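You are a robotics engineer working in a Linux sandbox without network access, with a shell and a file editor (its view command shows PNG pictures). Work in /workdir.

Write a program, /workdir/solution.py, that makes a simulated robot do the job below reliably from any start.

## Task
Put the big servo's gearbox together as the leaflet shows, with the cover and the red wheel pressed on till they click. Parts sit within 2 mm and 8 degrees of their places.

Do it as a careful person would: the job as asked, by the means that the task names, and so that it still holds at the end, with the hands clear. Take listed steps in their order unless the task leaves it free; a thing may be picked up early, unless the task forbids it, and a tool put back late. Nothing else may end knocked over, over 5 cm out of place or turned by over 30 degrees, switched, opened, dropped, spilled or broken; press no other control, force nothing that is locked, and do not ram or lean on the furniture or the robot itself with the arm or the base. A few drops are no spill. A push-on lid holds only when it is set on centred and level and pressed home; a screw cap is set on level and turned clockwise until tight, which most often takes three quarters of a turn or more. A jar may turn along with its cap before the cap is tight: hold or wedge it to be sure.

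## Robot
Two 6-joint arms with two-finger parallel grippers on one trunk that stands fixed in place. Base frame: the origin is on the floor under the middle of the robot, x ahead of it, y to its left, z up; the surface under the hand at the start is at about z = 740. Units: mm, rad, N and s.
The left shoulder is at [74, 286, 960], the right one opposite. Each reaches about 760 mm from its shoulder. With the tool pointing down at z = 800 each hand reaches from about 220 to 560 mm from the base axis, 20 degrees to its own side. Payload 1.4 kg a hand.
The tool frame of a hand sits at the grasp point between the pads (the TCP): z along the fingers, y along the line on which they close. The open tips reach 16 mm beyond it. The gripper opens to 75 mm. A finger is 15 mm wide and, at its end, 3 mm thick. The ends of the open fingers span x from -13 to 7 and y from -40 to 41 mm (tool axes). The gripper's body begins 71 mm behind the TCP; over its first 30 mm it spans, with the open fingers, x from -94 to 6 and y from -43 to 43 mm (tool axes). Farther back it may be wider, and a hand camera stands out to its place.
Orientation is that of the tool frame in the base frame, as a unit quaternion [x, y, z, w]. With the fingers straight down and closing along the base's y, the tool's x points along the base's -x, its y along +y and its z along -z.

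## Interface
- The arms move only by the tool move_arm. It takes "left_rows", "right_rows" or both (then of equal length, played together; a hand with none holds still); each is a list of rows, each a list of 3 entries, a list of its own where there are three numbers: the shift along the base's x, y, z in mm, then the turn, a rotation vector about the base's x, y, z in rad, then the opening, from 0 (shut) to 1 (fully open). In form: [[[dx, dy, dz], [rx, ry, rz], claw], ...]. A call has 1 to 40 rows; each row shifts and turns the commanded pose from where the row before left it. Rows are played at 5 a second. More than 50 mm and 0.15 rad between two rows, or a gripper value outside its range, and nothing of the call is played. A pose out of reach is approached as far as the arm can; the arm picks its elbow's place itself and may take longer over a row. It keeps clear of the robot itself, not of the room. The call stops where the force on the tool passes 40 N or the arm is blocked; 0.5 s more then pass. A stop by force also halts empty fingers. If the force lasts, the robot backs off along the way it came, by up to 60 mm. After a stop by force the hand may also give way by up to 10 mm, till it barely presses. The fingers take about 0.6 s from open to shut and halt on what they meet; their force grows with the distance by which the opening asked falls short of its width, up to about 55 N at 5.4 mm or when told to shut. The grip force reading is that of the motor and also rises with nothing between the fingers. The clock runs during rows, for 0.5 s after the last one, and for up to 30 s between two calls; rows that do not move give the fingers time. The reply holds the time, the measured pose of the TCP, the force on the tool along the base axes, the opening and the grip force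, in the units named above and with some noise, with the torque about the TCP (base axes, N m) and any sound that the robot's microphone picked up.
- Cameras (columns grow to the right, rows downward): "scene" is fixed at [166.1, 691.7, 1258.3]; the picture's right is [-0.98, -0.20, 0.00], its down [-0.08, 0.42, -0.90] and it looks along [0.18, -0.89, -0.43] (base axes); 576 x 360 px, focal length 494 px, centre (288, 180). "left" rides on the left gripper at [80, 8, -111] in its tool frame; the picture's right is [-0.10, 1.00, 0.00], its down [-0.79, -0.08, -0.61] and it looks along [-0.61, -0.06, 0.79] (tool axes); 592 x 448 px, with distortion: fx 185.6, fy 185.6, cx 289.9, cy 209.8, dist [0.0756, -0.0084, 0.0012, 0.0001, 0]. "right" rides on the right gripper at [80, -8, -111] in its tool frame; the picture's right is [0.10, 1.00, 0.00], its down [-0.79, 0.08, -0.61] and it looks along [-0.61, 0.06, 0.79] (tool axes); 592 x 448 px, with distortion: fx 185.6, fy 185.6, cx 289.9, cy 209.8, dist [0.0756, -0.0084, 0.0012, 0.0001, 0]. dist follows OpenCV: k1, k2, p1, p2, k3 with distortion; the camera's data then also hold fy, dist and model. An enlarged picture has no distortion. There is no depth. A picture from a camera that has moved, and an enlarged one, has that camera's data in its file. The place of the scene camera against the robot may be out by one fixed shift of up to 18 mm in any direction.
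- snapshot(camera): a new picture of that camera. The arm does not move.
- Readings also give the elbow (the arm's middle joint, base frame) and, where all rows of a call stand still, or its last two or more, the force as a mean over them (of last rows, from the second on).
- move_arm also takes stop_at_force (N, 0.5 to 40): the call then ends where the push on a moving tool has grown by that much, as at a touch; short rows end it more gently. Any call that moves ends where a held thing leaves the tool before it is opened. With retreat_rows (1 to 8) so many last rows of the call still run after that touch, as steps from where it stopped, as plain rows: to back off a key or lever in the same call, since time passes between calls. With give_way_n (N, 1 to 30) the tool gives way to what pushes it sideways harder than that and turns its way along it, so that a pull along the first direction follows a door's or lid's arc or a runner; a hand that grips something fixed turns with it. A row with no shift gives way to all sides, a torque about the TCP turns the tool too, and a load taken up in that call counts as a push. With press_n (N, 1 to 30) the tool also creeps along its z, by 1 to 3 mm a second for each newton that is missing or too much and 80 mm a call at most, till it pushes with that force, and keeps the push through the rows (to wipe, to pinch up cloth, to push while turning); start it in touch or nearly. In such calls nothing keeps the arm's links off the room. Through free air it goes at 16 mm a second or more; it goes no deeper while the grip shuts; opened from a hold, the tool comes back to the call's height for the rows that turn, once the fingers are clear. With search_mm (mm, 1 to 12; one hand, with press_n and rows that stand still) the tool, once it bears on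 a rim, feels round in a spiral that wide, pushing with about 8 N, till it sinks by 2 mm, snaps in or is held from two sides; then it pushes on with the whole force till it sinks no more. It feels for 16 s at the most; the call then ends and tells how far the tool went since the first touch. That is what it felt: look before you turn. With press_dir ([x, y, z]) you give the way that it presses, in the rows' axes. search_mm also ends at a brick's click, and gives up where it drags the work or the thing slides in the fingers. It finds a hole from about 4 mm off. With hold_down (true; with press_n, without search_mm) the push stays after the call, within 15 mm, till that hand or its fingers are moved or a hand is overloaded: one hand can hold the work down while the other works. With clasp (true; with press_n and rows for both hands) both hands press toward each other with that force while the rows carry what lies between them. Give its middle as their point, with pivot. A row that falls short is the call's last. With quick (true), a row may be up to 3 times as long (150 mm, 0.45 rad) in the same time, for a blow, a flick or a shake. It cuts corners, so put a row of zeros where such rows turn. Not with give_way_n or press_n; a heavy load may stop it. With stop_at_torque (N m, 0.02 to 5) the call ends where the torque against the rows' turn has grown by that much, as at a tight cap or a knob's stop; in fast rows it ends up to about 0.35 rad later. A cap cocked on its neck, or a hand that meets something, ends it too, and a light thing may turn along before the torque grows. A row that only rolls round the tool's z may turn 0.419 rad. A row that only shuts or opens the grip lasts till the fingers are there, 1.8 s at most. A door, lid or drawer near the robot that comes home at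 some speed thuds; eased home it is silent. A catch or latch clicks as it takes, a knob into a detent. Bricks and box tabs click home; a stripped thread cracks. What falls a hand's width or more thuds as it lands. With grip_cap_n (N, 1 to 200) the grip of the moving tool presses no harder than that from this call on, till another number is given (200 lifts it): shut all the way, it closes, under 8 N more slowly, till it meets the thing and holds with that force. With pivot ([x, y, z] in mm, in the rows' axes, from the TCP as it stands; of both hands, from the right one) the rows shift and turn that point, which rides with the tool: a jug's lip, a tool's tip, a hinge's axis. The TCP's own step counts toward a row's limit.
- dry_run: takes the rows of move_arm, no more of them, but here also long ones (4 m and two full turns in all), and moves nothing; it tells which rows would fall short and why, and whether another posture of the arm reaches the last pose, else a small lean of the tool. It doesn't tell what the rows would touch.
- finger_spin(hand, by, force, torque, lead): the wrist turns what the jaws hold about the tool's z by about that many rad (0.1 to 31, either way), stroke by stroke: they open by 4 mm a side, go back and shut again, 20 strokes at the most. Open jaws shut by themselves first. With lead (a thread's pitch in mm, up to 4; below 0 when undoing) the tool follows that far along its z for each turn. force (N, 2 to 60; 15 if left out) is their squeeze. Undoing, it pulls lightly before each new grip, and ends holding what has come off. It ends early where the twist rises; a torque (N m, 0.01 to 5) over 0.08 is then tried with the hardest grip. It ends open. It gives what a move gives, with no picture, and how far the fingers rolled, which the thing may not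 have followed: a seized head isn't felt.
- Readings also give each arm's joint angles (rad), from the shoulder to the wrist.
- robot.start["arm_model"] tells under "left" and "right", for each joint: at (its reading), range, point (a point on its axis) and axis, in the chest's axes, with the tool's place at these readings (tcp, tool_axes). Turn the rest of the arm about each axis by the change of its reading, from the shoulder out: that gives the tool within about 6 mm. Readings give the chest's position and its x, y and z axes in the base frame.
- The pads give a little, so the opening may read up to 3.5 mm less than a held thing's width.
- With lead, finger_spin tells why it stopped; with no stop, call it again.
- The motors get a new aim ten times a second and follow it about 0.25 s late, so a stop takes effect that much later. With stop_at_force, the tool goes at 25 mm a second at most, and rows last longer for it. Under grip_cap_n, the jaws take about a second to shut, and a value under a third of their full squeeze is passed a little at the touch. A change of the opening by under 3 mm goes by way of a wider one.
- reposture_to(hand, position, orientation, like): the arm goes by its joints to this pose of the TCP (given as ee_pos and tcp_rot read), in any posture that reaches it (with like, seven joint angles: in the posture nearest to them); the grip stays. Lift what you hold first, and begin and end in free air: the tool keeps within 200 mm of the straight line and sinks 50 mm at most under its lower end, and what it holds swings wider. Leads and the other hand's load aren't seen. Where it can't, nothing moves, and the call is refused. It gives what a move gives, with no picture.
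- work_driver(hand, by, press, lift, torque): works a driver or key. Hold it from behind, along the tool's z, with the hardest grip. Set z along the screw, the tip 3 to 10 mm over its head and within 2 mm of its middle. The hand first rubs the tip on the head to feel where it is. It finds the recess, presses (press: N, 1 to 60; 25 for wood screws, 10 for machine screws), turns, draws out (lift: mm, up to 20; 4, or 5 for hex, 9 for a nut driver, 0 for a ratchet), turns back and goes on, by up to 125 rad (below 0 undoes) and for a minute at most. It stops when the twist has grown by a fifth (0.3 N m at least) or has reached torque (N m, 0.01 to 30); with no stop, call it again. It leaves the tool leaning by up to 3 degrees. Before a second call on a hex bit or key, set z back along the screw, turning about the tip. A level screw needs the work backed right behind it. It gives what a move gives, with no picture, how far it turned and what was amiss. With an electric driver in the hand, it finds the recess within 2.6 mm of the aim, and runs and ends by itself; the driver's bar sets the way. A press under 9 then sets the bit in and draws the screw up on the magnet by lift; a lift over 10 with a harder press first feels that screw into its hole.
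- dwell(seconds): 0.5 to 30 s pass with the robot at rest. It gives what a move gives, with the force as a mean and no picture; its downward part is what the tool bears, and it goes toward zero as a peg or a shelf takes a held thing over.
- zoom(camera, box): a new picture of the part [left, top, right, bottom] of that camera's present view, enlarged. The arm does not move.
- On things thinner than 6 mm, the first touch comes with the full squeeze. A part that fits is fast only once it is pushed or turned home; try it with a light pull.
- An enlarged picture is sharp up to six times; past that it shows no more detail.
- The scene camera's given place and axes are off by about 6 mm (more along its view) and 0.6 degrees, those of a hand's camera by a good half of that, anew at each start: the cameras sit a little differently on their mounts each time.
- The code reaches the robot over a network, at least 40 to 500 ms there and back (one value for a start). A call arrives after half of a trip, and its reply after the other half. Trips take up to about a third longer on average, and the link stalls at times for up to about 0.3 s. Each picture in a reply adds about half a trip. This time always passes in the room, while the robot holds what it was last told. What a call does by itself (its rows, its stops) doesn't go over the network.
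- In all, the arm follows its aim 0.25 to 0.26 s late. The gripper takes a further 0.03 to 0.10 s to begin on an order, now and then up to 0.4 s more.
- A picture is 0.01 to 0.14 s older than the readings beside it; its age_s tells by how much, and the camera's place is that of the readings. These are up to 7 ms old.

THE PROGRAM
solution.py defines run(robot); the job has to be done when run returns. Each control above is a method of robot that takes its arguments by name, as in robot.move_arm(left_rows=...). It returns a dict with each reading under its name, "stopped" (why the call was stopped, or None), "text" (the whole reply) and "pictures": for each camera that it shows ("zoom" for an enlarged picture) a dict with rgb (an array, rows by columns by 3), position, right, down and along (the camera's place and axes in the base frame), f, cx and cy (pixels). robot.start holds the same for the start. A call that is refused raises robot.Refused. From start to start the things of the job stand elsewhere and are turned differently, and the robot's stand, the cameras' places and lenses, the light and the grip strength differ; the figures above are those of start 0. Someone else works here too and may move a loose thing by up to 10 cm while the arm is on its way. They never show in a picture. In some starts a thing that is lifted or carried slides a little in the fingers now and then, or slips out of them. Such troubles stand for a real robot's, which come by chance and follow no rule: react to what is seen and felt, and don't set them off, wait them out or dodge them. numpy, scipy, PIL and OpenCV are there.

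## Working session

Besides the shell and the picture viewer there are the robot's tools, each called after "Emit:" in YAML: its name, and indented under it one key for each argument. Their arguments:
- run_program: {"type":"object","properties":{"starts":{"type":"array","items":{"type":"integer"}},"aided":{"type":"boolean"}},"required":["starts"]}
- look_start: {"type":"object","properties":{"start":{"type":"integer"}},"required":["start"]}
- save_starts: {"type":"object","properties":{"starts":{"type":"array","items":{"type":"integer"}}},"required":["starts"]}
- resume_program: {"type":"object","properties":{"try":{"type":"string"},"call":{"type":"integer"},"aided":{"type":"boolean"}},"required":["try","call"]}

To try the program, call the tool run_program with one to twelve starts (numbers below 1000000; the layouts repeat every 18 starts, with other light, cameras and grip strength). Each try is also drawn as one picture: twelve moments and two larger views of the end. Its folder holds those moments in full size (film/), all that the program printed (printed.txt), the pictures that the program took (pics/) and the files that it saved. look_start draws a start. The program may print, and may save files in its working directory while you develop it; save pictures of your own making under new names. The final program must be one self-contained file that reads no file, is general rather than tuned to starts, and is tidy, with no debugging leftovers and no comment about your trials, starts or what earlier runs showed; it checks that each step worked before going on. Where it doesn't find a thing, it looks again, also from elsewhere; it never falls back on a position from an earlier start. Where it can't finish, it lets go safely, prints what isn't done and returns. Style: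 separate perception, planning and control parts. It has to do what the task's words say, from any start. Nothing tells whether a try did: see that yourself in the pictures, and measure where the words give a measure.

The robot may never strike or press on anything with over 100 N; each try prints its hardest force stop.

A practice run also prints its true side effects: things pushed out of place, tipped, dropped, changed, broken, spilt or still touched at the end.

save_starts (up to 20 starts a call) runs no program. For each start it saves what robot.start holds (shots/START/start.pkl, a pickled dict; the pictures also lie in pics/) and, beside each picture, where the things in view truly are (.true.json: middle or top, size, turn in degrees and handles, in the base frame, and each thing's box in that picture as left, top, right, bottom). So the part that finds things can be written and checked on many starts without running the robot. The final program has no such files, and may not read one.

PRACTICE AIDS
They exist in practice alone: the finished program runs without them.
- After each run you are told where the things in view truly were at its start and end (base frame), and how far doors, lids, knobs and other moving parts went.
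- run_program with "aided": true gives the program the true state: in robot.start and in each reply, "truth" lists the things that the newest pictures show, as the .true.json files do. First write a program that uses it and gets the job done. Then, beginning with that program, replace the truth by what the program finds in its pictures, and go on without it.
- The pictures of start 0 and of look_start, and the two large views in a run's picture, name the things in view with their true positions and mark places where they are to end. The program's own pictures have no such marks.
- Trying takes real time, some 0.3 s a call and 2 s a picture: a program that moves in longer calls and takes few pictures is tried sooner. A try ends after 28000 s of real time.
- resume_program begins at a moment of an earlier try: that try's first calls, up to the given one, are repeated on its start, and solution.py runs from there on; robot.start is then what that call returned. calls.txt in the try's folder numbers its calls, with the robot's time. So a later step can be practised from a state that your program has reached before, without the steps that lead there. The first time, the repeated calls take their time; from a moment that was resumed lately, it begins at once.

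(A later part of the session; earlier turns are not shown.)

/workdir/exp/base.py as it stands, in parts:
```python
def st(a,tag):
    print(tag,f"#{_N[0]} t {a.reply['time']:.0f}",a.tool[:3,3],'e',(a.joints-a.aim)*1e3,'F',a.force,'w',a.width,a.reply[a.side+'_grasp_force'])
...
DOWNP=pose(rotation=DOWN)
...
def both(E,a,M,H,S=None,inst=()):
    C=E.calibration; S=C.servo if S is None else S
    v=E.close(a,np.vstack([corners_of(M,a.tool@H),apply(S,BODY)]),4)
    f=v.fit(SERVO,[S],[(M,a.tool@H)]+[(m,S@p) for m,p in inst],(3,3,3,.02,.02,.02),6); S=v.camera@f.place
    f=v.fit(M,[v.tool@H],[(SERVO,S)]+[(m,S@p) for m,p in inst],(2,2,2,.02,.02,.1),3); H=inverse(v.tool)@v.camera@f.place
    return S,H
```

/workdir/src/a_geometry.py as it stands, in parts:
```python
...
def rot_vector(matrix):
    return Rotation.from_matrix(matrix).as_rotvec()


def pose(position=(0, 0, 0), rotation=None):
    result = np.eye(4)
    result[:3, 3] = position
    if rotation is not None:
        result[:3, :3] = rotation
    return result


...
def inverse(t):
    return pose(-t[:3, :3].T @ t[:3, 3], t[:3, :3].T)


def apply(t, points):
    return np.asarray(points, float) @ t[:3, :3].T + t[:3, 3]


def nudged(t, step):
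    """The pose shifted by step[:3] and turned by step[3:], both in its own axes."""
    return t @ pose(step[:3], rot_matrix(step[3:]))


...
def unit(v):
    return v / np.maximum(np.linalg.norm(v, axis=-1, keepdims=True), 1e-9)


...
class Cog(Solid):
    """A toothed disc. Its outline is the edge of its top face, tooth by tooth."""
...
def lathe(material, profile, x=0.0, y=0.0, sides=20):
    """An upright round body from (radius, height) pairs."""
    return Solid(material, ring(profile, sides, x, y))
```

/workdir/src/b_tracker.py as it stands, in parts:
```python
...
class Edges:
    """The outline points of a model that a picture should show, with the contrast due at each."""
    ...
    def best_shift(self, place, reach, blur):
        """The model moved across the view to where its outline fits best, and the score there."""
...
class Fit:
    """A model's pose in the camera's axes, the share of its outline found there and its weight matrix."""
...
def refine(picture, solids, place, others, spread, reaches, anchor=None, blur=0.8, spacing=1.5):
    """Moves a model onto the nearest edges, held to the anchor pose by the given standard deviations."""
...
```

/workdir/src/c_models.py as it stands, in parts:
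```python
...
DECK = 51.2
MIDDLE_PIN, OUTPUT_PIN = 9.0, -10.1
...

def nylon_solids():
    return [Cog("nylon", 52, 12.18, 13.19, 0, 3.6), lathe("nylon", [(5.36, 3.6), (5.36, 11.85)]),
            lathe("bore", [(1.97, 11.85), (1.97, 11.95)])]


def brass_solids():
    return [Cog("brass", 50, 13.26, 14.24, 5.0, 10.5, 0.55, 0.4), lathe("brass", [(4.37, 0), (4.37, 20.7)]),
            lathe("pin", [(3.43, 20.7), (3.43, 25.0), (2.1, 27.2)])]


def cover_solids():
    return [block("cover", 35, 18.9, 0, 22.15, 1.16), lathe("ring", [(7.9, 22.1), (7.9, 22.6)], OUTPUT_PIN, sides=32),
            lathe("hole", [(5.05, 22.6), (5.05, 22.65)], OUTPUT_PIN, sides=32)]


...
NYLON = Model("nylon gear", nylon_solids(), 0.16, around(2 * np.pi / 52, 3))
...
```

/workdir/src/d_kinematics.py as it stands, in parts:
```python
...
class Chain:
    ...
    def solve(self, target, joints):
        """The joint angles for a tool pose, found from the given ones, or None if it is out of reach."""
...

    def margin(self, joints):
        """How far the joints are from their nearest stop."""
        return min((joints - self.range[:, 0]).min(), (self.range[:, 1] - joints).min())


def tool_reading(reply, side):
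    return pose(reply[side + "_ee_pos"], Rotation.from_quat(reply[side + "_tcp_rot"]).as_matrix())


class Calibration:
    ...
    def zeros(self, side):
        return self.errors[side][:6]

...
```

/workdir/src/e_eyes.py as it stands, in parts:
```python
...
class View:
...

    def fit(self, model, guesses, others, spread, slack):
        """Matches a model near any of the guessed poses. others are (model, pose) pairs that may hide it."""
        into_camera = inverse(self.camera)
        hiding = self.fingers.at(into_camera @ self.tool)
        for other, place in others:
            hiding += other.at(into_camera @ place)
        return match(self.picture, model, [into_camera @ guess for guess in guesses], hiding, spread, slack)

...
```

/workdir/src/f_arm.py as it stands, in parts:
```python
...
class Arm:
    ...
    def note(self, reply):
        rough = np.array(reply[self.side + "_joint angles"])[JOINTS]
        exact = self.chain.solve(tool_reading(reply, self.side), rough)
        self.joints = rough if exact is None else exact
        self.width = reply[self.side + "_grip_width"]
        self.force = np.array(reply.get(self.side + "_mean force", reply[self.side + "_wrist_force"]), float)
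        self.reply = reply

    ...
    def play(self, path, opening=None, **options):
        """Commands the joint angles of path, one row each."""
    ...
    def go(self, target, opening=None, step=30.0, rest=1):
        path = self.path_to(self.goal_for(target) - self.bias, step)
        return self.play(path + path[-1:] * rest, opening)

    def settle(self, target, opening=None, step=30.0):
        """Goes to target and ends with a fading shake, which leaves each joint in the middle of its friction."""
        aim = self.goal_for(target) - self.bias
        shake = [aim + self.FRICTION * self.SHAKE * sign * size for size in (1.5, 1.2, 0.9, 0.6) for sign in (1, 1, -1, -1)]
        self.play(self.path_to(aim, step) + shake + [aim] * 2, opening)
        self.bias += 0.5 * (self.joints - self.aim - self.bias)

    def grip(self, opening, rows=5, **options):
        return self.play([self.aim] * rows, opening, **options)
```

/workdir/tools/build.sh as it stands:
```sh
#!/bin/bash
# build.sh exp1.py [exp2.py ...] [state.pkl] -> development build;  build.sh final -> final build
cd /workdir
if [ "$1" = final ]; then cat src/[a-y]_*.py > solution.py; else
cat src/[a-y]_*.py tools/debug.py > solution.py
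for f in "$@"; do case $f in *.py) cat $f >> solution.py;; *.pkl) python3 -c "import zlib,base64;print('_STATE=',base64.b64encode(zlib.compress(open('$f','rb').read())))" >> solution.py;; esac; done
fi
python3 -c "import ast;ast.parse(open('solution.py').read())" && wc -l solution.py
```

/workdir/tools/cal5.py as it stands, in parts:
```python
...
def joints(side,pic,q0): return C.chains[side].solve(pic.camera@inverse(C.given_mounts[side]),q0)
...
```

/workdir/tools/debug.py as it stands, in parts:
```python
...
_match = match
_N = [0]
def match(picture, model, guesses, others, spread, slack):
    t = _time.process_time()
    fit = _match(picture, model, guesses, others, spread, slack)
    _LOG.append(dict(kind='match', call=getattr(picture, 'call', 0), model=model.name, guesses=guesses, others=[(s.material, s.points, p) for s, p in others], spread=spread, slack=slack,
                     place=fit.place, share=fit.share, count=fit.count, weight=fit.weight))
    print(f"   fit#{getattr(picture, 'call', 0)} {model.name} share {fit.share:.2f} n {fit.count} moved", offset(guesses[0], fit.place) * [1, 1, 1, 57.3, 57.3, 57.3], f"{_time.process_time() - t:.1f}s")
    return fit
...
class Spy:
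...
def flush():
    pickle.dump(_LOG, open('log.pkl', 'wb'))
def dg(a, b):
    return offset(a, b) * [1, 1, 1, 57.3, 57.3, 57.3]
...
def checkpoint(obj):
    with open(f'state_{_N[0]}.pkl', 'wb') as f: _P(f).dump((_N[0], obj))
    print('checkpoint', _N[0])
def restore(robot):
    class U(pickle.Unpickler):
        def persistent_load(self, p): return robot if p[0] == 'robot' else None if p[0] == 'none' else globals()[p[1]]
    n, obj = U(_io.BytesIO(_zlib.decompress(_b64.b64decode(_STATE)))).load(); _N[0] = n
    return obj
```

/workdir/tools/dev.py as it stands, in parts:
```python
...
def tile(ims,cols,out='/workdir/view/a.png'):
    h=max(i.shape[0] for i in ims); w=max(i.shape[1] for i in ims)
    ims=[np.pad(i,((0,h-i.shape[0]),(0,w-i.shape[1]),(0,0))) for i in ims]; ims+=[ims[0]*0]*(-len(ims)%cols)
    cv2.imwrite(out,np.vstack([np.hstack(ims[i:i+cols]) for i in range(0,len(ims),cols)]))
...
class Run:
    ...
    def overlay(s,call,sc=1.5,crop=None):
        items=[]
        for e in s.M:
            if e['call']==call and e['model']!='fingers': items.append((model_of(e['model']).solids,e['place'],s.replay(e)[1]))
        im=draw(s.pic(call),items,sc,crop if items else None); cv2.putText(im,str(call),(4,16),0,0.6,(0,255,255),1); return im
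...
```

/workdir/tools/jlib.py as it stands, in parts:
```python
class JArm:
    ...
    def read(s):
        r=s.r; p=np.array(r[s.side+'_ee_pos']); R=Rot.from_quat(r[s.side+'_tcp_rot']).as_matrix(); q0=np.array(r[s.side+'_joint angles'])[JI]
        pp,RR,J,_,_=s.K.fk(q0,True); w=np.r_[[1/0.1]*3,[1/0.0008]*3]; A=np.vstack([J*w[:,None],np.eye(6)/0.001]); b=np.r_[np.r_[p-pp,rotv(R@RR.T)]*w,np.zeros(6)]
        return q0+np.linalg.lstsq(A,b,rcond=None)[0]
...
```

```bash
cd /workdir; d=$(ls -d runs/* | tail -1); echo $d; cat $d/printed.txt
```

```text
runs/013_start0
rel [ -0.44  -1.68  12.59  -0.79   0.55 -58.19] held [  3.61  -0.35 -21.63  -0.83   0.62  -8.87]
  #39 err [ -1.02   1.44 -10.09] u [ 0.29  2.8   3.96  1.12 -1.67  0.16] F [1.18 0.93 0.21]
  #40 err [ 0.79  0.4  -3.88] u [  5.26  23.89   1.92 -18.03   1.15   0.01] F [-2.8 -1.3 -0.6]
  #41 err [-0.69  0.52 -3.28] u [  6.19  31.36  -2.13 -16.47  -0.23   0.13] F [-1.8 -2.5  1. ]
  #42 err [-2.09 -0.2  -2.78] u [ 5.8  36.34  1.21 -3.76  0.44 -1.42] F [ 0.1 -1.1  1.1]
  #43 err [-0.21 -0.44  0.37] u [ 2.77 33.78  0.51 10.6  -0.2   1.83] F [-0.9 -1.3  2.7]
rel [  0.47   0.13   2.13  -0.43   1.34 -57.92] held [  3.61  -0.35 -21.63  -0.83   0.62  -8.87]
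   fit#44 servo share 0.98 n 347 moved [ 0.26  1.13 -0.33  0.36  0.2   0.12] 0.5s
   fit#44 nylon gear share 0.84 n 152 moved [ 0.51  0.08  0.3  -0.04 -0.    0.11] 0.6s
rel [  0.26  -0.53   3.45  -0.66   1.13 -57.95] held [  4.13  -0.35 -21.34  -0.87   0.62  -8.75]
  #44 err [-0.58  0.15 -1.45] u [ 2.68 38.31 -7.23 15.39 -1.31  0.22] F [-0.9 -1.3  2.7]
  #45 err [-1.68 -0.04 -1.29] u [ 2.3  36.47  8.02  5.41  0.39  1.13] F [0.5 0.  4. ]
  #46 err [-0.85 -0.07 -1.28] u [ 2.51 40.83 -2.97 13.57  0.71  0.22] F [-2.6 -3.   1.5]
  #47 err [-1.21 -0.17 -1.09] u [ 2.31 41.66  2.55  7.69 -0.   -0.2 ] F [-1.2 -1.5  3.2]
  #48 err [-1.45 -0.05 -1.19] u [ 1.51 44.54 -0.24 13.71 -2.58 -0.79] F [ 0.3 -0.1  4.7]
  #49 err [-0.83 -0.21 -1.09] u [ 2.21 48.4  -2.81 17.01  2.58  0.69] F [-1.3 -1.8  3.2]
  #50 err [-1.06 -0.16 -0.89] u [ 2.33 49.46  1.43  8.19  0.    0.12] F [-1.3 -1.6  4.7]
  #51 err [-1.2  -0.17 -0.89] u [ 2.31 50.75  1.2  12.01 -0.   -0.02] F [ 0.3 -0.5  5.1]
rel [  0.91  -0.8    2.9   -0.56   1.19 -57.87] held [  4.13  -0.35 -21.34  -0.87   0.62  -8.75]
land
  #52 err [-1.24 -0.16 -5.89] u [ 2.31 51.4   0.   14.48  0.   -0.  ] F [-0.7  0.   6. ]
  #53 err [-1.01 -0.21 -5.89] u [ 2.19 52.4  -1.84  9.24 -0.   -0.12] F [-2.3 -1.8  5.2]
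  #54 err [-0.93 -0.28 -5.89] u [ 2.05 51.75 -0.64  8.69 -0.   -0.14] F [-1.6 -1.1  4.6]
rel [  0.76  -0.49   2.91  -0.58   1.36 -57.86] held [  4.13  -0.35 -21.34  -0.87   0.62  -8.75]
  #55 err [-0.91 -0.25 -5.9 ] u [ 1.63 48.41  5.06  3.76 -1.17 -0.39] F [-1.75 -1.86  4.14]
  #56 err [-0.78  0.04 -5.9 ] u [ 2.25 51.97 -1.04 13.75  0.    0.62] F [-1.5 -1.6  3.6]
  #57 err [-0.92 -0.11 -5.9 ] u [ 1.93 50.79  1.12 15.64 -0.   -0.32] F [ 0.  -0.8  4.9]
  #58 err [-0.19 -0.4  -6.11] u [ 1.1  49.5   3.52 12.39 -0.46 -0.79] F [-3.  -3.   3.7]
  #59 err [-0.33  0.64 -6.01] u [-2.79 50.64  0.99  8.15 -0.01 -0.1 ] F [-3.1 -2.7  4.4]
rel [  0.52  -0.15   3.02  -0.51   1.62 -57.86] held [  4.13  -0.35 -21.34  -0.87   0.62  -8.75]
   fit#61 servo share 0.97 n 348 moved [ 0.51  1.53 -0.8   0.43  0.2   0.11] 0.5s
   fit#61 nylon gear share 0.84 n 153 moved [-0.1   0.02  0.15  0.12  0.05  0.03] 0.6s
rel [  0.13   0.21   3.56  -0.46   1.53 -57.84] held [  4.03  -0.31 -21.18  -0.75   0.65  -8.72]
   fit#66 servo share 0.97 n 349 moved [-0.73 -0.96  0.33  0.23  0.06 -0.12] 0.4s
   fit#66 nylon gear share 0.79 n 153 moved [-0.01  0.02 -0.04  0.17  0.1   0.05] 0.6s
rel [ -0.49   0.77   9.99  -0.62   0.87 -57.58] held [  4.03  -0.29 -21.23  -0.58   0.74  -8.67]
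  #66 err [ 0.87 -0.12 -7.49] u [ -0.52   2.16 -11.15   7.56  -1.66   1.27] F [-0.8 -0.5 -0.7]
  #67 err [-2.95 -0.57 -6.53] u [ -1.5   30.73   5.4  -10.73   0.03  -0.59] F [-0.6 -0.9  0.5]
  #68 err [-2.19  0.08 -3.37] u [ -3.56  33.65   4.18 -10.65   0.94  -0.54] F [-1.7 -0.6 -0.2]
  #69 err [ 0.06  0.39 -1.3 ] u [-2.23 36.02 -1.85  9.53  1.64  1.38] F [-2.  -2.   0.5]
  #70 err [-0.27 -1.38 -1.01] u [-0.04 38.11 -0.38 10.34 -2.61 -0.83] F [-0.2 -1.2  1. ]
  #71 err [-0.06  0.03 -0.91] u [-3.67 40.84 -1.78  9.42  0.01 -1.  ] F [-0.9 -0.2 -0.1]
rel [  0.02  -0.06   3.41  -0.5    1.18 -57.7 ] held [  4.03  -0.29 -21.23  -0.58   0.74  -8.67]
   fit#72 servo share 0.98 n 347 moved [-1.21 -0.58 -0.66  0.28  0.12 -0.18] 0.5s
   fit#72 nylon gear share 0.82 n 152 moved [ 0.05  0.02 -0.08  0.18  0.03  0.05] 0.7s
rel [ -0.    -0.09   3.92  -0.35   0.98 -57.55] held [  4.08  -0.28 -21.31  -0.4    0.76  -8.62]
  #72 err [-0.08  0.06 -1.92] u [-3.36 43.96 -8.97 14.47  0.13  0.03] F [-0.9 -0.2 -0.1]
  #73 err [-0.93  0.16 -1.34] u [ -3.11  41.96   7.69 -15.47  -0.11  -0.47] F [-1.2 -0.7  4.7]
  #74 err [-1.    0.09 -1.34] u [-3.27 44.45  0.55 -8.65 -0.   -0.16] F [-2.4 -0.9  4.8]
  #75 err [-0.99  0.09 -1.24] u [-3.27 47.15 -0.2  -8.08 -0.    0.  ] F [-1.7 -0.3  4.8]
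  #76 err [-0.76  0.04 -1.14] u [-3.39 50.66 -2.04 -6.94 -0.   -0.12] F [-3.8 -2.9  4. ]
rel [  0.47  -0.6    3.14  -0.34   1.04 -57.59] held [  4.08  -0.28 -21.31  -0.4    0.76  -8.62]
land
  #76 err [-0.79  0.04 -6.14] u [-3.39 50.66 -2.04 -6.94 -0.   -0.12] F [-3.8 -2.9  4. ]
  #77 err [-0.79  0.04 -6.14] u [-3.39 51.4   0.   -6.94  0.   -0.  ] F [-3.5 -2.6  3.1]
  #78 err [-0.87  0.11 -6.14] u [-3.25 51.05  0.64 -7.23 -0.    0.14] F [-3.2  -2.44  3.76]
rel [  0.38  -0.9    3.15  -0.34   1.04 -57.59] held [  4.08  -0.28 -21.31  -0.4    0.76  -8.62]
  #79 err [-0.96  0.31 -6.14] u [-2.81 51.    0.73 -7.56  0.01  0.44] F [-2.6 -1.6  4.2]
  #80 err [-0.15 -1.28 -6.54] u [ 1.82 50.95  1.82  8.33  1.39  1.19] F [-2.3 -2.   4.6]
  #81 err [-0.07  0.15 -6.45] u [-3.91 48.92  4.42  4.2  -1.17 -1.41] F [-2.7 -1.6  4.1]
  #82 err [-0.09  0.09 -6.47] u [-3.93 46.08  9.26 -4.03 -0.48 -0.3 ] F [-3.4 -2.   3.9]
  #83 err [-0.9   0.18 -6.38] u [-2.36 46.39  8.9  -8.93  2.57  1.24] F [-1.1 -1.1  5.1]
rel [ -0.12  -0.04   3.58   0.03   1.83 -57.58] held [  4.08  -0.28 -21.31  -0.4    0.76  -8.62]
   fit#85 servo share 0.99 n 348 moved [-1.97  0.   -0.71  0.43  0.26 -0.14] 0.5s
   fit#85 nylon gear share 0.85 n 152 moved [-0.06 -0.    0.09  0.08  0.03 -0.01] 0.7s
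rel [ -0.34   0.08   3.51   0.     1.62 -57.6 ] held [  4.02  -0.27 -21.21  -0.31   0.78  -8.63]
   fit#89 servo share 0.98 n 376 moved [-0.57 -0.82  0.04  0.28  0.04 -0.16] 0.4s
   fit#89 nylon gear share 0.75 n 152 moved [ 0.01  0.    0.02  0.12 -0.06  0.02] 0.5s
rel [ -0.09   0.6   13.84  -0.24   0.35 -57.89] held [  4.03  -0.27 -21.2   -0.19   0.71  -8.61]
  #89 err [  0.47  -0.29 -11.34] u [ 0.03  5.13 -9.1   4.53  0.3  -2.14] F [-1.2 -1.2 -0.3]
  #90 err [ -5.44  -0.81 -10.08] u [-0.85 37.74  5.95 -5.89  0.82  0.18] F [-1.4 -1.9  0.2]
  #91 err [ 0.3   0.11 -0.82] u [-4.09 33.99  0.52  7.04 -0.67 -0.37] F [-3.3 -2.1 -0.9]
rel [ -0.28   0.16   3.32   0.04   1.09 -57.96] held [  4.03  -0.27 -21.2   -0.19   0.71  -8.61]
   fit#92 servo share 0.98 n 347 moved [-1.97  0.   -0.45  0.42  0.2  -0.23] 0.5s
   fit#92 nylon gear share 0.84 n 152 moved [ 0.03  0.03 -0.1  -0.05  0.1   0.01] 0.6s
rel [  0.13   0.2    3.44  -0.03   0.98 -57.87] held [  4.07  -0.25 -21.3   -0.23   0.82  -8.59]
  #92 err [ 0.06 -0.23 -1.44] u [-3.91 38.81 -9.39 12.47 -1.15 -0.23] F [-3.3 -2.1 -0.9]
  #93 err [-1.8  -0.16 -1.34] u [ -3.54  35.06  11.58 -15.88  -0.22   0.08] F [-0.2  0.2  2.8]
  #94 err [-0.65 -0.19 -1.34] u [-3.2  38.66 -1.65 11.52  1.41  2.23] F [-3.1 -2.3  1.3]
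  #95 err [-0.79 -0.2  -1.25] u [-3.22 40.62  0.98  8.18 -0.   -0.02] F [-3.3 -2.7  1.8]
  #96 err [-1.08 -0.36 -1.25] u [-3.57 41.95  2.3   7.14 -0.   -0.34] F [-2.9 -2.2  2.6]
  #97 err [-0.94 -0.21 -1.25] u [-4.86 45.22 -1.1  12.71  0.    0.32] F [-2.  -1.3  3.3]
  #98 err [-1.08 -0.22 -1.15] u [-3.62 47.08  0.99  8.17  0.   -0.02] F [-1.6 -1.4  3.4]
  #99 err [-0.59 -0.18 -1.06] u [-3.71 46.26  4.9   6.31 -0.47 -0.07] F [-3.5 -2.7  3.9]
rel [  0.52  -0.32   3.07   0.15   1.34 -57.76] held [  4.07  -0.25 -21.3   -0.23   0.82  -8.59]
land
  #99 err [-0.63 -0.17 -6.06] u [-3.71 46.26  4.9   6.31 -0.47 -0.07] F [-3.5 -2.7  3.9]
  #100 err [-0.83 -0.27 -6.07] u [-3.54 48.26  5.43  2.15  0.7   0.08] F [-2.9 -2.7  3.3]
  #101 err [-1.19 -0.06 -5.99] u [-3.56 46.56  8.04 -3.62 -1.17 -0.  ] F [-3.2 -1.5  3.2]
rel [  1.31  -1.03   3.11   0.21   1.59 -57.75] held [  4.07  -0.25 -21.3   -0.23   0.82  -8.59]
  #102 err [-1.69 -0.3  -6.09] u [-4.08 49.26  4.34 -5.82 -0.   -0.53] F [-2.3 -1.2  4.8]
  #103 err [-0.39 -0.02 -6.11] u [-4.36 49.51  2.32  8.92  0.22  0.76] F [-3.  -2.1  2.8]
  #104 err [-0.52 -0.16 -6.21] u [-3.92 50.9   1.34 10.86  0.   -0.32] F [-1.9 -0.8  4. ]
  #105 err [-0.19 -0.18 -6.22] u [-3.07 48.29  5.02  6.81  1.39  0.57] F [-2.7 -1.3  2.8]
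  #106 err [-0.38 -0.23 -6.13] u [-3.66 47.25  6.77  1.63 -1.17 -0.58] F [-3.8 -2.1  3.5]
rel [  0.1   -0.08   3.23   0.5    2.29 -57.74] held [  4.07  -0.25 -21.3   -0.23   0.82  -8.59]
   fit#108 servo share 0.98 n 374 moved [-2.07  0.26 -0.61  0.51  0.3  -0.15] 0.4s
   fit#108 nylon gear share 0.81 n 152 moved [-0.02 -0.    0.11  0.07 -0.12 -0.06] 0.5s
rel [ -0.51   0.34   3.52   0.49   2.1  -57.99] held [  4.05  -0.24 -21.19  -0.17   0.69  -8.65]
   fit#112 servo share 0.97 n 440 moved [ 0.08 -0.5   0.04  0.19  0.03 -0.07] 0.5s
   fit#112 nylon gear share 0.78 n 153 moved [-0.16 -0.01  0.23  0.12 -0.08  0.1 ] 0.6s
rel [  0.46  -2.12  17.62  -0.48  -0.22 -57.85] held [  3.9   -0.23 -20.96  -0.05   0.61  -8.55]
  #112 err [ -1.95   1.06 -15.11] u [-0.09  7.24 -4.43  2.59 -1.62 -1.82] F [-0.5 -0.4  0.5]
  #113 err [-5.38 -0.19 -9.55] u [ 3.27 35.7   4.01 -4.07 -0.43  1.03] F [-0.2  0.4  0.6]
  #114 err [-0.67 -0.37 -0.98] u [ 3.59 33.35 -0.18 10.82  1.66 -0.23] F [-1.6 -2.3  2. ]
rel [  0.71  -0.26   3.48   0.03   0.96 -57.63] held [  3.9   -0.23 -20.96  -0.05   0.61  -8.55]
   fit#115 servo share 0.98 n 350 moved [ 0.17  1.21 -0.51  0.41  0.16  0.11] 0.5s
   fit#115 nylon gear share 0.78 n 152 moved [ 0.16  0.04 -0.28 -0.1   0.15 -0.03] 0.6s
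rel [  0.01  -1.42   3.5   -0.13   0.95 -57.86] held [  4.06  -0.22 -21.24  -0.14   0.76  -8.58]
  #115 err [-1.09  0.92 -1.49] u [ 3.75 35.7  -5.63 13.52  1.29 -0.32] F [-1.6 -2.3  2. ]
  #116 err [-2.23  0.44 -1.56] u [ 6.09 35.19  7.09  6.05  2.24  0.08] F [-0.7 -1.4  4. ]
  #117 err [-1.85  0.44 -1.56] u [ 6.16 39.61 -1.65 15.31 -1.88 -0.75] F [-1.1 -1.6  2.9]
  #118 err [-1.29  0.41 -1.67] u [ 6.52 40.33  4.72 12.5  -0.45  2.13] F [-2.  -1.6  1.4]
  #119 err [-1.35  0.33 -1.57] u [ 7.14 43.44  0.36 14.41 -0.   -0.16] F [-2.1 -3.   3.5]
  #120 err [-1.38  0.27 -1.49] u [ 7.45 41.18  9.15  8.59 -0.46 -0.3 ] F [-2.1 -3.4  2.4]
  #121 err [-1.35  0.12 -1.5 ] u [ 7.92 42.25  3.64  9.45  0.71 -0.04] F [-1.8 -3.4  3.9]
  #122 err [-1.5   0.24 -1.5 ] u [ 3.88 44.77  1.3  12.11 -0.    0.28] F [-2.2 -3.6  3.7]
rel [  0.75  -1.18   3.53   0.08   1.7  -57.69] held [  4.06  -0.22 -21.24  -0.14   0.76  -8.58]
land
  #123 err [-1.43  0.22 -6.51] u [ 4.42 45.37  4.48 10.4  -1.17 -0.54] F [-1.7 -1.5  3.4]
  #124 err [-1.18  0.27 -6.42] u [ 4.27 48.58  5.5   9.24  1.41  0.7 ] F [-2.2 -1.7  3.8]
  #125 err [-1.37  0.22 -6.34] u [ 3.01 47.68  6.81  3.19 -1.16 -0.58] F [-1.7 -2.6  3.8]
rel [  1.25  -2.11   3.48   0.38   2.23 -57.68] held [  4.06  -0.22 -21.24  -0.14   0.76  -8.58]
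  #126 err [-2.46  0.45 -6.46] u [ 4.1  42.09 17.48 -8.42  1.4   1.12] F [-1.  -1.2  5.5]
  #127 err [-1.44  0.18 -6.38] u [ 4.4  51.48  0.49 14.08 -0.47  0.94] F [-2.1 -2.2  4.6]
  #128 err [-1.44  0.18 -6.38] u [ 3.6  51.81  0.   18.5   0.    0.  ] F [-1.1 -0.6  4.3]
  #129 err [-1.43  0.04 -6.47] u [ 3.3  51.96  0.12 22.65  0.   -0.3 ] F [ 0.5 -0.5  4.9]
  #130 err [-0.91  0.23 -6.41] u [ 3.51 43.08 14.42 12.68 -0.9  -1.62] F [-1.3 -2.2  4.2]
rel [  1.09  -1.31   3.46   0.64   3.26 -57.66] held [  4.06  -0.22 -21.24  -0.14   0.76  -8.58]
   fit#132 servo share 0.96 n 396 moved [ 0.44  1.15 -0.68  0.42  0.19  0.13] 0.5s
   fit#132 nylon gear share 0.83 n 152 moved [ 0.01 -0.02 -0.01 -0.09 -0.   -0.06] 0.6s
rel [  0.04  -0.64   3.49   0.52   3.22 -57.77] held [  4.07  -0.24 -21.25  -0.23   0.77  -8.64]
```

```bash
cd /workdir && python3 - <<'EOF'
exec(open('/workdir/tools/dev.py').read())
for r in('011','012','013'):
    R=Run(r); T={e['call']:[t for t in e['reply'].get('truth',[]) if t['name']=='nylon gear'] for e in R.L if e['kind']=='zoom'}
    for c in R.files:
        m=[e for e in R.M if e['call']==c]
        if len(m)==2 and T.get(c): 
            rel=inverse(m[0]['place'])@m[1]['place']; print(r,c,rel[:3,3],m[1]['share'].round(2),T[c][0]['centre'],T[c][0]['tilt'],T[c][0].get('size'))
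R=Run('013'); tile([R.overlay(c,2.2,330) for c in (61,85,132)],3)
EOF
```

```text
011 44 [ 7.89  2.8  70.37] 0.82 [384.0, -20.0, 814.0] 1 [25.0, 25.0, 12.0]
012 38 [ 6.15  0.57 71.26] 0.81 [386.0, -22.0, 815.0] 1 [25.0, 25.0, 12.0]
012 40 [ 9.87  3.02 67.91] 0.85 [383.0, -18.0, 812.0] 1 [25.0, 25.0, 12.0]
012 43 [16.29 -5.56 61.5 ] 0.38 [391.0, -11.0, 806.0] 15 [25.0, 25.0, 12.0]
012 46 [ 7.94  5.02 65.37] 0.4 [382.0, -20.0, 810.0] 19 [25.0, 25.0, 12.0]
012 49 [ 8.52  3.32 64.69] 0.47 [383.0, -20.0, 809.0] 15 [25.0, 25.0, 12.0]
012 52 [-5.61 15.98 57.84] 0.52 [372.0, -33.0, 802.0] 18 [25.0, 25.0, 12.0]
012 55 [-3.86 14.17 54.4 ] 0.9 [372.0, -32.0, 798.0] 1 [25.0, 25.0, 12.0]
013 44 [ 9.26 -0.53 65.25] 0.84 [387.0, -19.0, 809.0] 1 [25.0, 25.0, 12.0]
013 61 [ 9.13  0.21 65.36] 0.84 [386.0, -19.0, 809.0] 1 [25.0, 25.0, 12.0]
013 66 [ 8.51  0.77 71.79] 0.79 [386.0, -20.0, 815.0] 1 [25.0, 25.0, 12.0]
013 72 [ 9.   -0.09 65.72] 0.82 [387.0, -19.0, 809.0] 1 [25.0, 25.0, 12.0]
013 85 [ 8.66  0.08 65.31] 0.85 [386.0, -20.0, 809.0] 2 [25.0, 25.0, 12.0]
013 89 [ 8.91  0.6  75.64] 0.75 [386.0, -19.0, 819.0] 1 [25.0, 25.0, 12.0]
013 92 [ 9.13  0.2  65.24] 0.84 [386.0, -19.0, 809.0] 1 [25.0, 25.0, 12.0]
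013 108 [ 8.49  0.34 65.32] 0.81 [386.0, -20.0, 809.0] 2 [25.0, 25.0, 12.0]
013 112 [ 9.46 -2.12 79.42] 0.78 [389.0, -19.0, 823.0] 1 [25.0, 25.0, 12.0]
013 115 [ 9.01 -1.42 65.3 ] 0.78 [388.0, -19.0, 809.0] 1 [25.0, 25.0, 12.0]
013 132 [ 9.04 -0.64 65.29] 0.83 [387.0, -19.0, 809.0] 3 [25.0, 25.0, 12.0]
```

View /workdir/view/a.png

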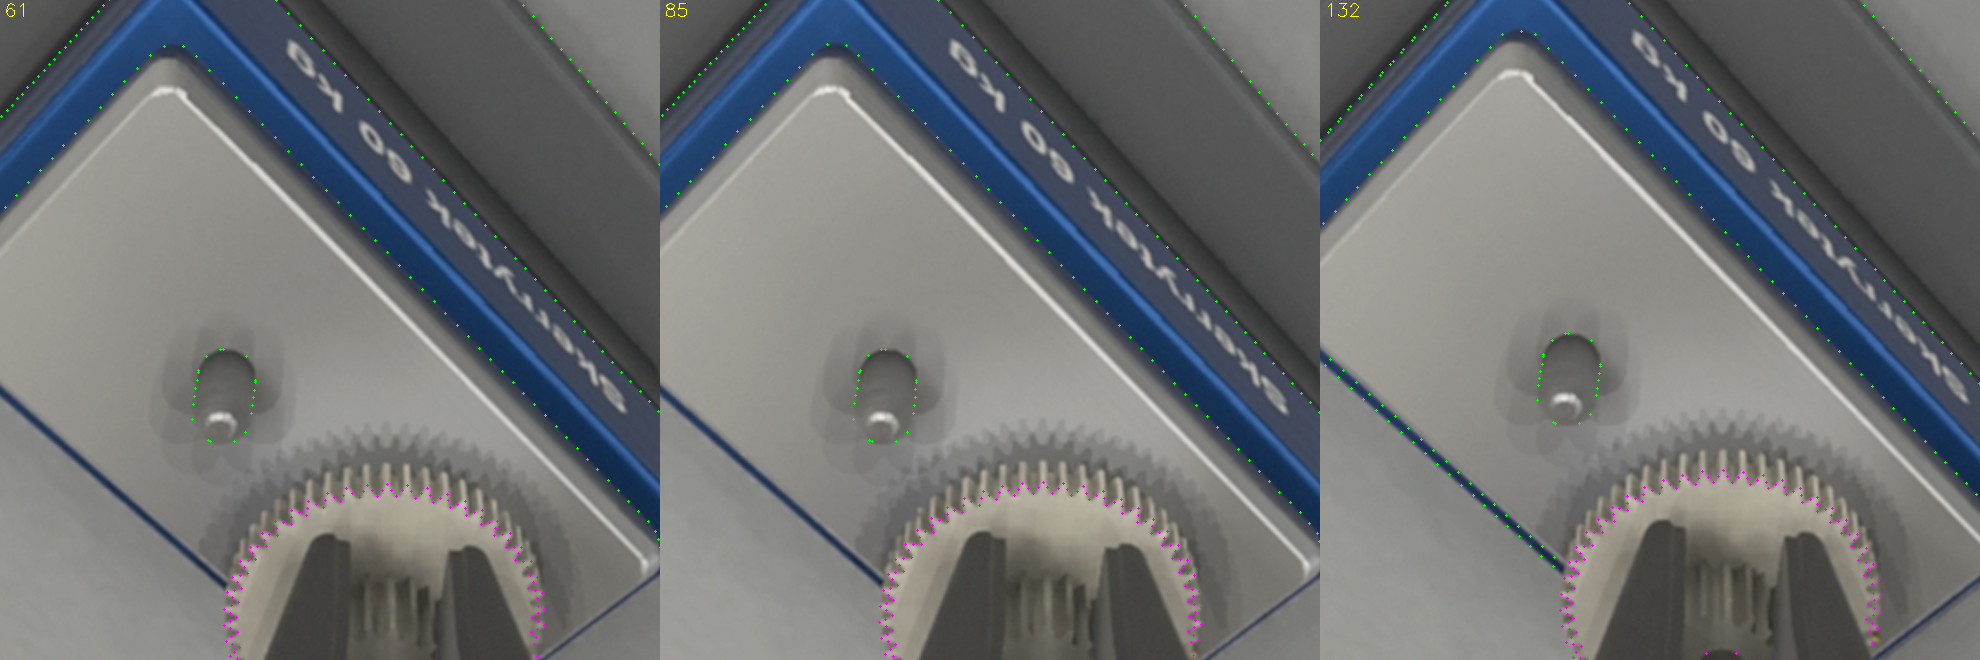

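```bash
cd /workdir && python3 - <<'EOF'
s=open('src/c_models.py').read()
a=s.index('def nylon_solids'); b=s.index('def cover_solids')
s=s[:a]+'''def nylon_solids():
    return [Cog("nylon", 52, 12.40, 13.42, 0, 3.6), lathe("nylon", [(5.45, 3.6), (5.45, 12.0)]),
            lathe("bore", [(2.0, 12.0), (2.0, 12.1)])]


def brass_solids():
    return [Cog("brass", 50, 13.46, 14.45, 5.0, 10.5, 0.55, 0.4), lathe("brass", [(4.43, 0), (4.43, 20.8)]),
            lathe("pin", [(3.48, 20.8), (3.48, 25.2), (2.1, 27.4)])]


'''+s[b:]
open('src/c_models.py','w').write(s)

s=open('src/b_tracker.py').read()
a=s.index("def match(")
s=s[:a]+'''def match(picture, model, guesses, others, spread, slack, enough=0.85):
    """The best fit of a model near any of the guessed poses, which may be off by slack mm across the view."""
    scale = picture.focal / guesses[0][2, 3]
    reach = int(min(slack * scale + 2, 200))
    blur = max(model.grain * scale, 0.8)
    near = [int(np.ceil(share * blur + 1)) for share in (2.5, 1.8, 1.0)] + [2]
    far = [3 * near[0], 2 * near[0]] + near

    def shifted(place):
        return Edges(picture, model.solids, place, others, model.spacing).best_shift(place, reach, blur)

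    def starts():
        first = shifted(guesses[0])
        if first[1] > 0.45:
            yield first[0], near
        trials = [shifted(nudged(guess, [0, 0, 0, 0, 0, turn])) for guess in guesses for turn in model.turns]
        trials.sort(key=lambda trial: -trial[1])
        yield from [(trials[0][0], near), (trials[0][0], far)] + [(place, near) for place, _ in trials[1:4]]

    best = Fit(guesses[0])
    for place, reaches in starts():
        fit = refine(picture, model.solids, place, others, spread, reaches, spacing=model.spacing)
        best = fit if fit.share > best.share else best
        if best.share > enough:
            break
    return best
'''
open('src/b_tracker.py','w').write(s)
s=open('src/e_eyes.py').read()
s=s.replace("def fit(self, model, guesses, others, spread, slack):","def fit(self, model, guesses, others, spread, slack, enough=0.85):").replace("hiding, spread, slack)","hiding, spread, slack, enough)")
open('src/e_eyes.py','w').write(s)
s=open('tools/debug.py').read()
s=s.replace("def match(picture, model, guesses, others, spread, slack):","def match(picture, model, guesses, others, spread, slack, enough=0.85):").replace("_match(picture, model, guesses, others, spread, slack)","_match(picture, model, guesses, others, spread, slack, enough)")
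s=s.replace("""    print(f"   fit#""","""    if VERBOSE or fit.share < 0.7: print(f"   fit#""").replace("_N = [0]","_N = [0]\nVERBOSE = 1")
open('tools/debug.py','w').write(s)
s=open('src/f_arm.py').read()
s=s.replace('''        exact = self.chain.solve(tool_reading(reply, self.side), rough)
        self.joints = rough if exact is None else exact
''','''        self.joints = self.chain.blend(tool_reading(reply, self.side), rough)
''')
open('src/f_arm.py','w').write(s)
s=open('src/d_kinematics.py').read()
s=s.replace('''    def margin(self''','''    def blend(self, reading, joints):
        """The joint angles that agree best with a reading of the tool's pose and the coarser one of the joints."""
        tool, jacobian = self.jacobian(joints)
        trust = 1 / np.array([0.1] * 3 + [0.001] * 3)
        miss = np.r_[reading[:3, 3] - tool[:3, 3], rot_vector(reading[:3, :3] @ tool[:3, :3].T)] * trust
        jacobian *= trust[:, None]
        return joints + np.linalg.solve(jacobian.T @ jacobian + np.eye(6) / 0.001 ** 2, jacobian.T @ miss)

    def margin(self''')
open('src/d_kinematics.py','w').write(s)
s=open('exp/base.py').read()
s=s.replace("(2,2,2,.02,.02,.1),3); H","(2,2,2,.02,.02,.1),2,0.72); H")
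open('exp/base.py','w').write(s)
EOF
cat > exp/e2.py <<'EOF'
VERBOSE=0
BAND=np.array([0.006,0.030,0.018,0.014,0.014,0.013])
USE=[0,1,3]
def frame(a,p):
    _,J=a.chain.jacobian(a.joints+a.calibration.zeros(a.side),p)
    tan=unit(J[:3,0]); rad=np.cross(tan,[0,0,1]); rad*=np.sign(rad@(p-a.chain.points[0])); R=np.array([rad,tan,[0,0,1]]); return R,R@J[:3]
def nudge(a,p,target,tol,preload=0.012,contact=False):
    R,J=frame(a,p); e=R@(target-p); u=a.aim+a.bias-a.joints
    d=np.linalg.solve(J[:,USE],e); lever=np.linalg.norm(J[:,USE],axis=0)
    if contact: d[2]=e[0]/J[0,3]
    new=np.zeros(6)
    for j,dj,l,t in zip(USE,d,lever,(tol[1],tol[2],tol[0])):
        if abs(dj*l)<t*0.7: new[j]=np.clip(u[j],-0.6*BAND[j],0.6*BAND[j]); continue
        s=np.sign(dj); new[j]=s*min(max(s*u[j],0.8*BAND[j])+abs(dj)*0.85,BAND[j]*1.3+(preload if contact else max(preload,abs(dj))))
    aim=a.joints-a.bias+new; a.play([(a.aim+aim)/2,aim,aim])
def run(robot):
    robot=Spy(robot)
    try:
        C,E,A,S,H=restore(robot); a=A['right']; a.grip(0,3,grip_cap_n=200); T=a.tool; H=pose([-1.56,0,2.35])@H
        def look(tag):
            nonlocal S,H
            S0=S; S,H=both(E,a,NYLON,H,S); top=S@pose([MIDDLE_PIN,0,63]); p=(a.tool@H)[:3,3]; R,_=frame(a,p); e=R@(p-top[:3,3])
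            print(tag,f'#{_N[0]} off',e,'hidden',R@(apply(S0,[9,0,63])-top[:3,3]),'tilt',dg(top,a.tool@H)[3:5],'u',(a.aim+a.bias-a.joints)*1e3,'F',a.force[2],'held',dg(DOWNP,H)[:5]); return top,p,e
        for k in range(3):
            if k: a.settle(T)
            for i in range(7):
                top,p,e=look('air')
                if abs(e[0])<0.8 and abs(e[1])<0.5 and e[2]<3.2: break
                nudge(a,p,apply(top,[0,0,2.0]),(0.6,0.4,1.0))
            for i in range(8):
                nudge(a,p,apply(top,[0,0,-3.0]),(0.4,0.4,1.0),contact=e[2]<0.5); top,p,e=look('land')
                if e[2]<-2: break
            if e[2]<-2:
                for i in range(3):
                    nudge(a,p,apply(top,[0,0,-12.5]),(0.8,0.8,1.0)); top,p,e=look('sink')
            if k<2:
                for i in range(3): nudge(a,(a.tool@H)[:3,3],apply(top,[0,0,(0,8,12)[i]]),(1,1,1))
        a.grip(24); st(a,'open'); P=S@pose([MIDDLE_PIN,0,DECK],(inverse(S)@a.tool@H)[:3,:3])
        for h in (0,35,60):
            if h: a.go(pose([0,0,h])@T,step=10,rest=3)
            S,H=both(E,a,NYLON,inverse(a.tool)@P,S); print('seated',dg(S,a.tool@H))
        checkpoint((C,E,A))
    finally: flush()
EOF
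tools/build.sh exp/base.py exp/e2.py runs/012_start0/state_38.pkl
```

```text
892 solution.py
```

Emit:
resume_program:
  try: "012_start0"
  call: 38
  aided: true

```text
start 0: the program ran to its end; ended at 237 s after 83 calls; force stops 0; side effects: none; picture: runs/014_start0/film.png
truly, at the start (base frame, mm): nylon gear middle [366.0, -244.0, 746.0], turned -35.0 degrees; output gear middle [247.0, 86.0, 753.0], turned -68.0 degrees; gear cover middle [244.0, -28.0, 751.0], turned 28.0 degrees; servo wheel middle [459.0, -116.0, 745.0], turned -132.0 degrees; new propeller middle [345.0, -350.0, 746.0], turned 0.0 degrees; spinner nut middle [280.0, -415.0, 755.0], turned -90.0 degrees; cracked propeller middle [215.0, -490.0, 746.0], turned -90.0 degrees; leaflet middle [659.0, -6.0, 873.0], turned -103.0 degrees
truly, at the end (base frame, mm): nylon gear middle [385.0, -21.0, 798.0], turned -5.0 degrees; output gear middle [247.0, 86.0, 753.0], turned -68.0 degrees; gear cover middle [244.0, -28.0, 751.0], turned 28.0 degrees; servo wheel middle [459.0, -116.0, 745.0], turned -132.0 degrees; leaflet middle [659.0, -6.0, 873.0], turned -103.0 degrees; new propeller middle [345.0, -350.0, 746.0], turned 0.0 degrees; spinner nut middle [280.0, -415.0, 755.0], turned -90.0 degrees
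.52  -0.08 -23.5   -0.36   0.68]
land #88 off [ 1.95 -0.12  0.07] hidden [-0.1   0.6   0.39] tilt [-0.22  0.64] u [ 0.31 42.25  3.41 18.53  0.64  0.2 ] F 1.9 held [  5.52  -0.09 -23.48  -0.23   0.58]
land #90 off [ 1.81 -0.11  0.12] hidden [ 0.37 -0.32  0.13] tilt [-0.21  0.79] u [-0.54 48.19  0.35 23.24 -0.27  0.05] F 3.0 held [  5.45  -0.07 -23.39  -0.26   0.68]
land #92 off [ 1.74 -0.12  0.11] hidden [ 0.58  0.23 -0.44] tilt [-0.22  0.9 ] u [ 0.2  51.36  0.87 25.28  0.65  0.14] F 4.5 held [  5.48  -0.1  -23.45  -0.33   0.68]
land #94 off [ 1.73 -0.05 -0.04] hidden [-0.12 -0.21 -0.01] tilt [-0.14  0.94] u [-0.33 50.54  0.7  29.67  0.04 -0.24] F 3.2 held [  5.58  -0.07 -23.56  -0.25   0.69]
land #96 off [ 1.63 -0.03 -0.07] hidden [-0.13 -0.41 -0.11] tilt [-0.14  0.88] u [-1.28 50.88  0.6  29.66  0.06 -0.22] F 5.3 held [  5.56  -0.05 -23.57  -0.25   0.64]
land #98 off [ 1.5 -0.   0. ] hidden [0.03 0.11 0.03] tilt [-0.12  0.99] u [-1.12 50.99 -0.2  29.98  0.02  0.16] F 5.0 held [  5.53  -0.06 -23.5   -0.26   0.7 ]
air #103 off [ 1.68 -0.03  9.85] hidden [-1.5  0.8 -0.7] tilt [-0.21  0.27] u [-0.07  5.03 -8.56  4.3  -0.83  0.91] F -1.1 held [  5.51  -0.05 -23.47  -0.14   0.61]
air #105 off [ 3.09 -0.03  9.14] hidden [-0.31 -0.59  1.17] tilt [-0.35  0.  ] u [-1.54 37.04 -1.03 -5.39 -0.29 -0.61] F 0.4 held [  5.54  -0.05 -23.5   -0.16   0.57]
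air #107 off [ 0.57 -0.04  2.51] hidden [ 0.57 -0.04 -0.34] tilt [-0.03  0.91] u [-1.69 36.49 -0.43 10.51  0.04  0.22] F 0.1 held [  5.52  -0.08 -23.47  -0.2    0.6 ]
land #109 off [-0.99 -0.1  -5.71] hidden [-0.44  0.62 -0.17] tilt [0.27 1.85] u [ 0.17 27.78  1.18 -9.68  0.52 -0.12] F -0.2 held [  5.54  -0.07 -23.52  -0.23   0.7 ]
sink #111 off [ -0.62  -0.12 -10.16] hidden [-0.12 -0.18  0.26] tilt [0.28 1.93] u [ -0.22  30.34  -0.32 -13.56  -0.02   0.06] F 0.6 held [  5.56  -0.07 -23.52  -0.23   0.66]
sink #113 off [ -0.63  -0.15 -10.45] hidden [-0.05  0.05  0.03] tilt [0.32 1.97] u [ -0.02  33.86   0.33 -17.91   0.01  -0.01] F 0.8 held [  5.55  -0.07 -23.52  -0.21   0.69]
sink #115 off [ -0.63  -0.16 -10.56] hidden [0.18 0.13 0.06] tilt [0.35 1.96] u [  0.3   38.03  -1.43 -21.22  -0.     0.33] F 2.2 held [  5.52  -0.06 -23.49  -0.19   0.68]
open #116 t 227 [375.98 -28.19 816.7 ] e [  0.48 -32.99   1.07  26.55  -8.95   0.4 ] F [0.03 0.19 0.2 ] w 23.7 0.0
seated [  8.62   0.24  52.12   0.14   0.19 -57.77]
seated [  8.66   0.22  52.5    0.14   0.16 -57.76]
seated [  8.7    0.18  52.54   0.11   0.15 -57.76]
checkpoint 121
```

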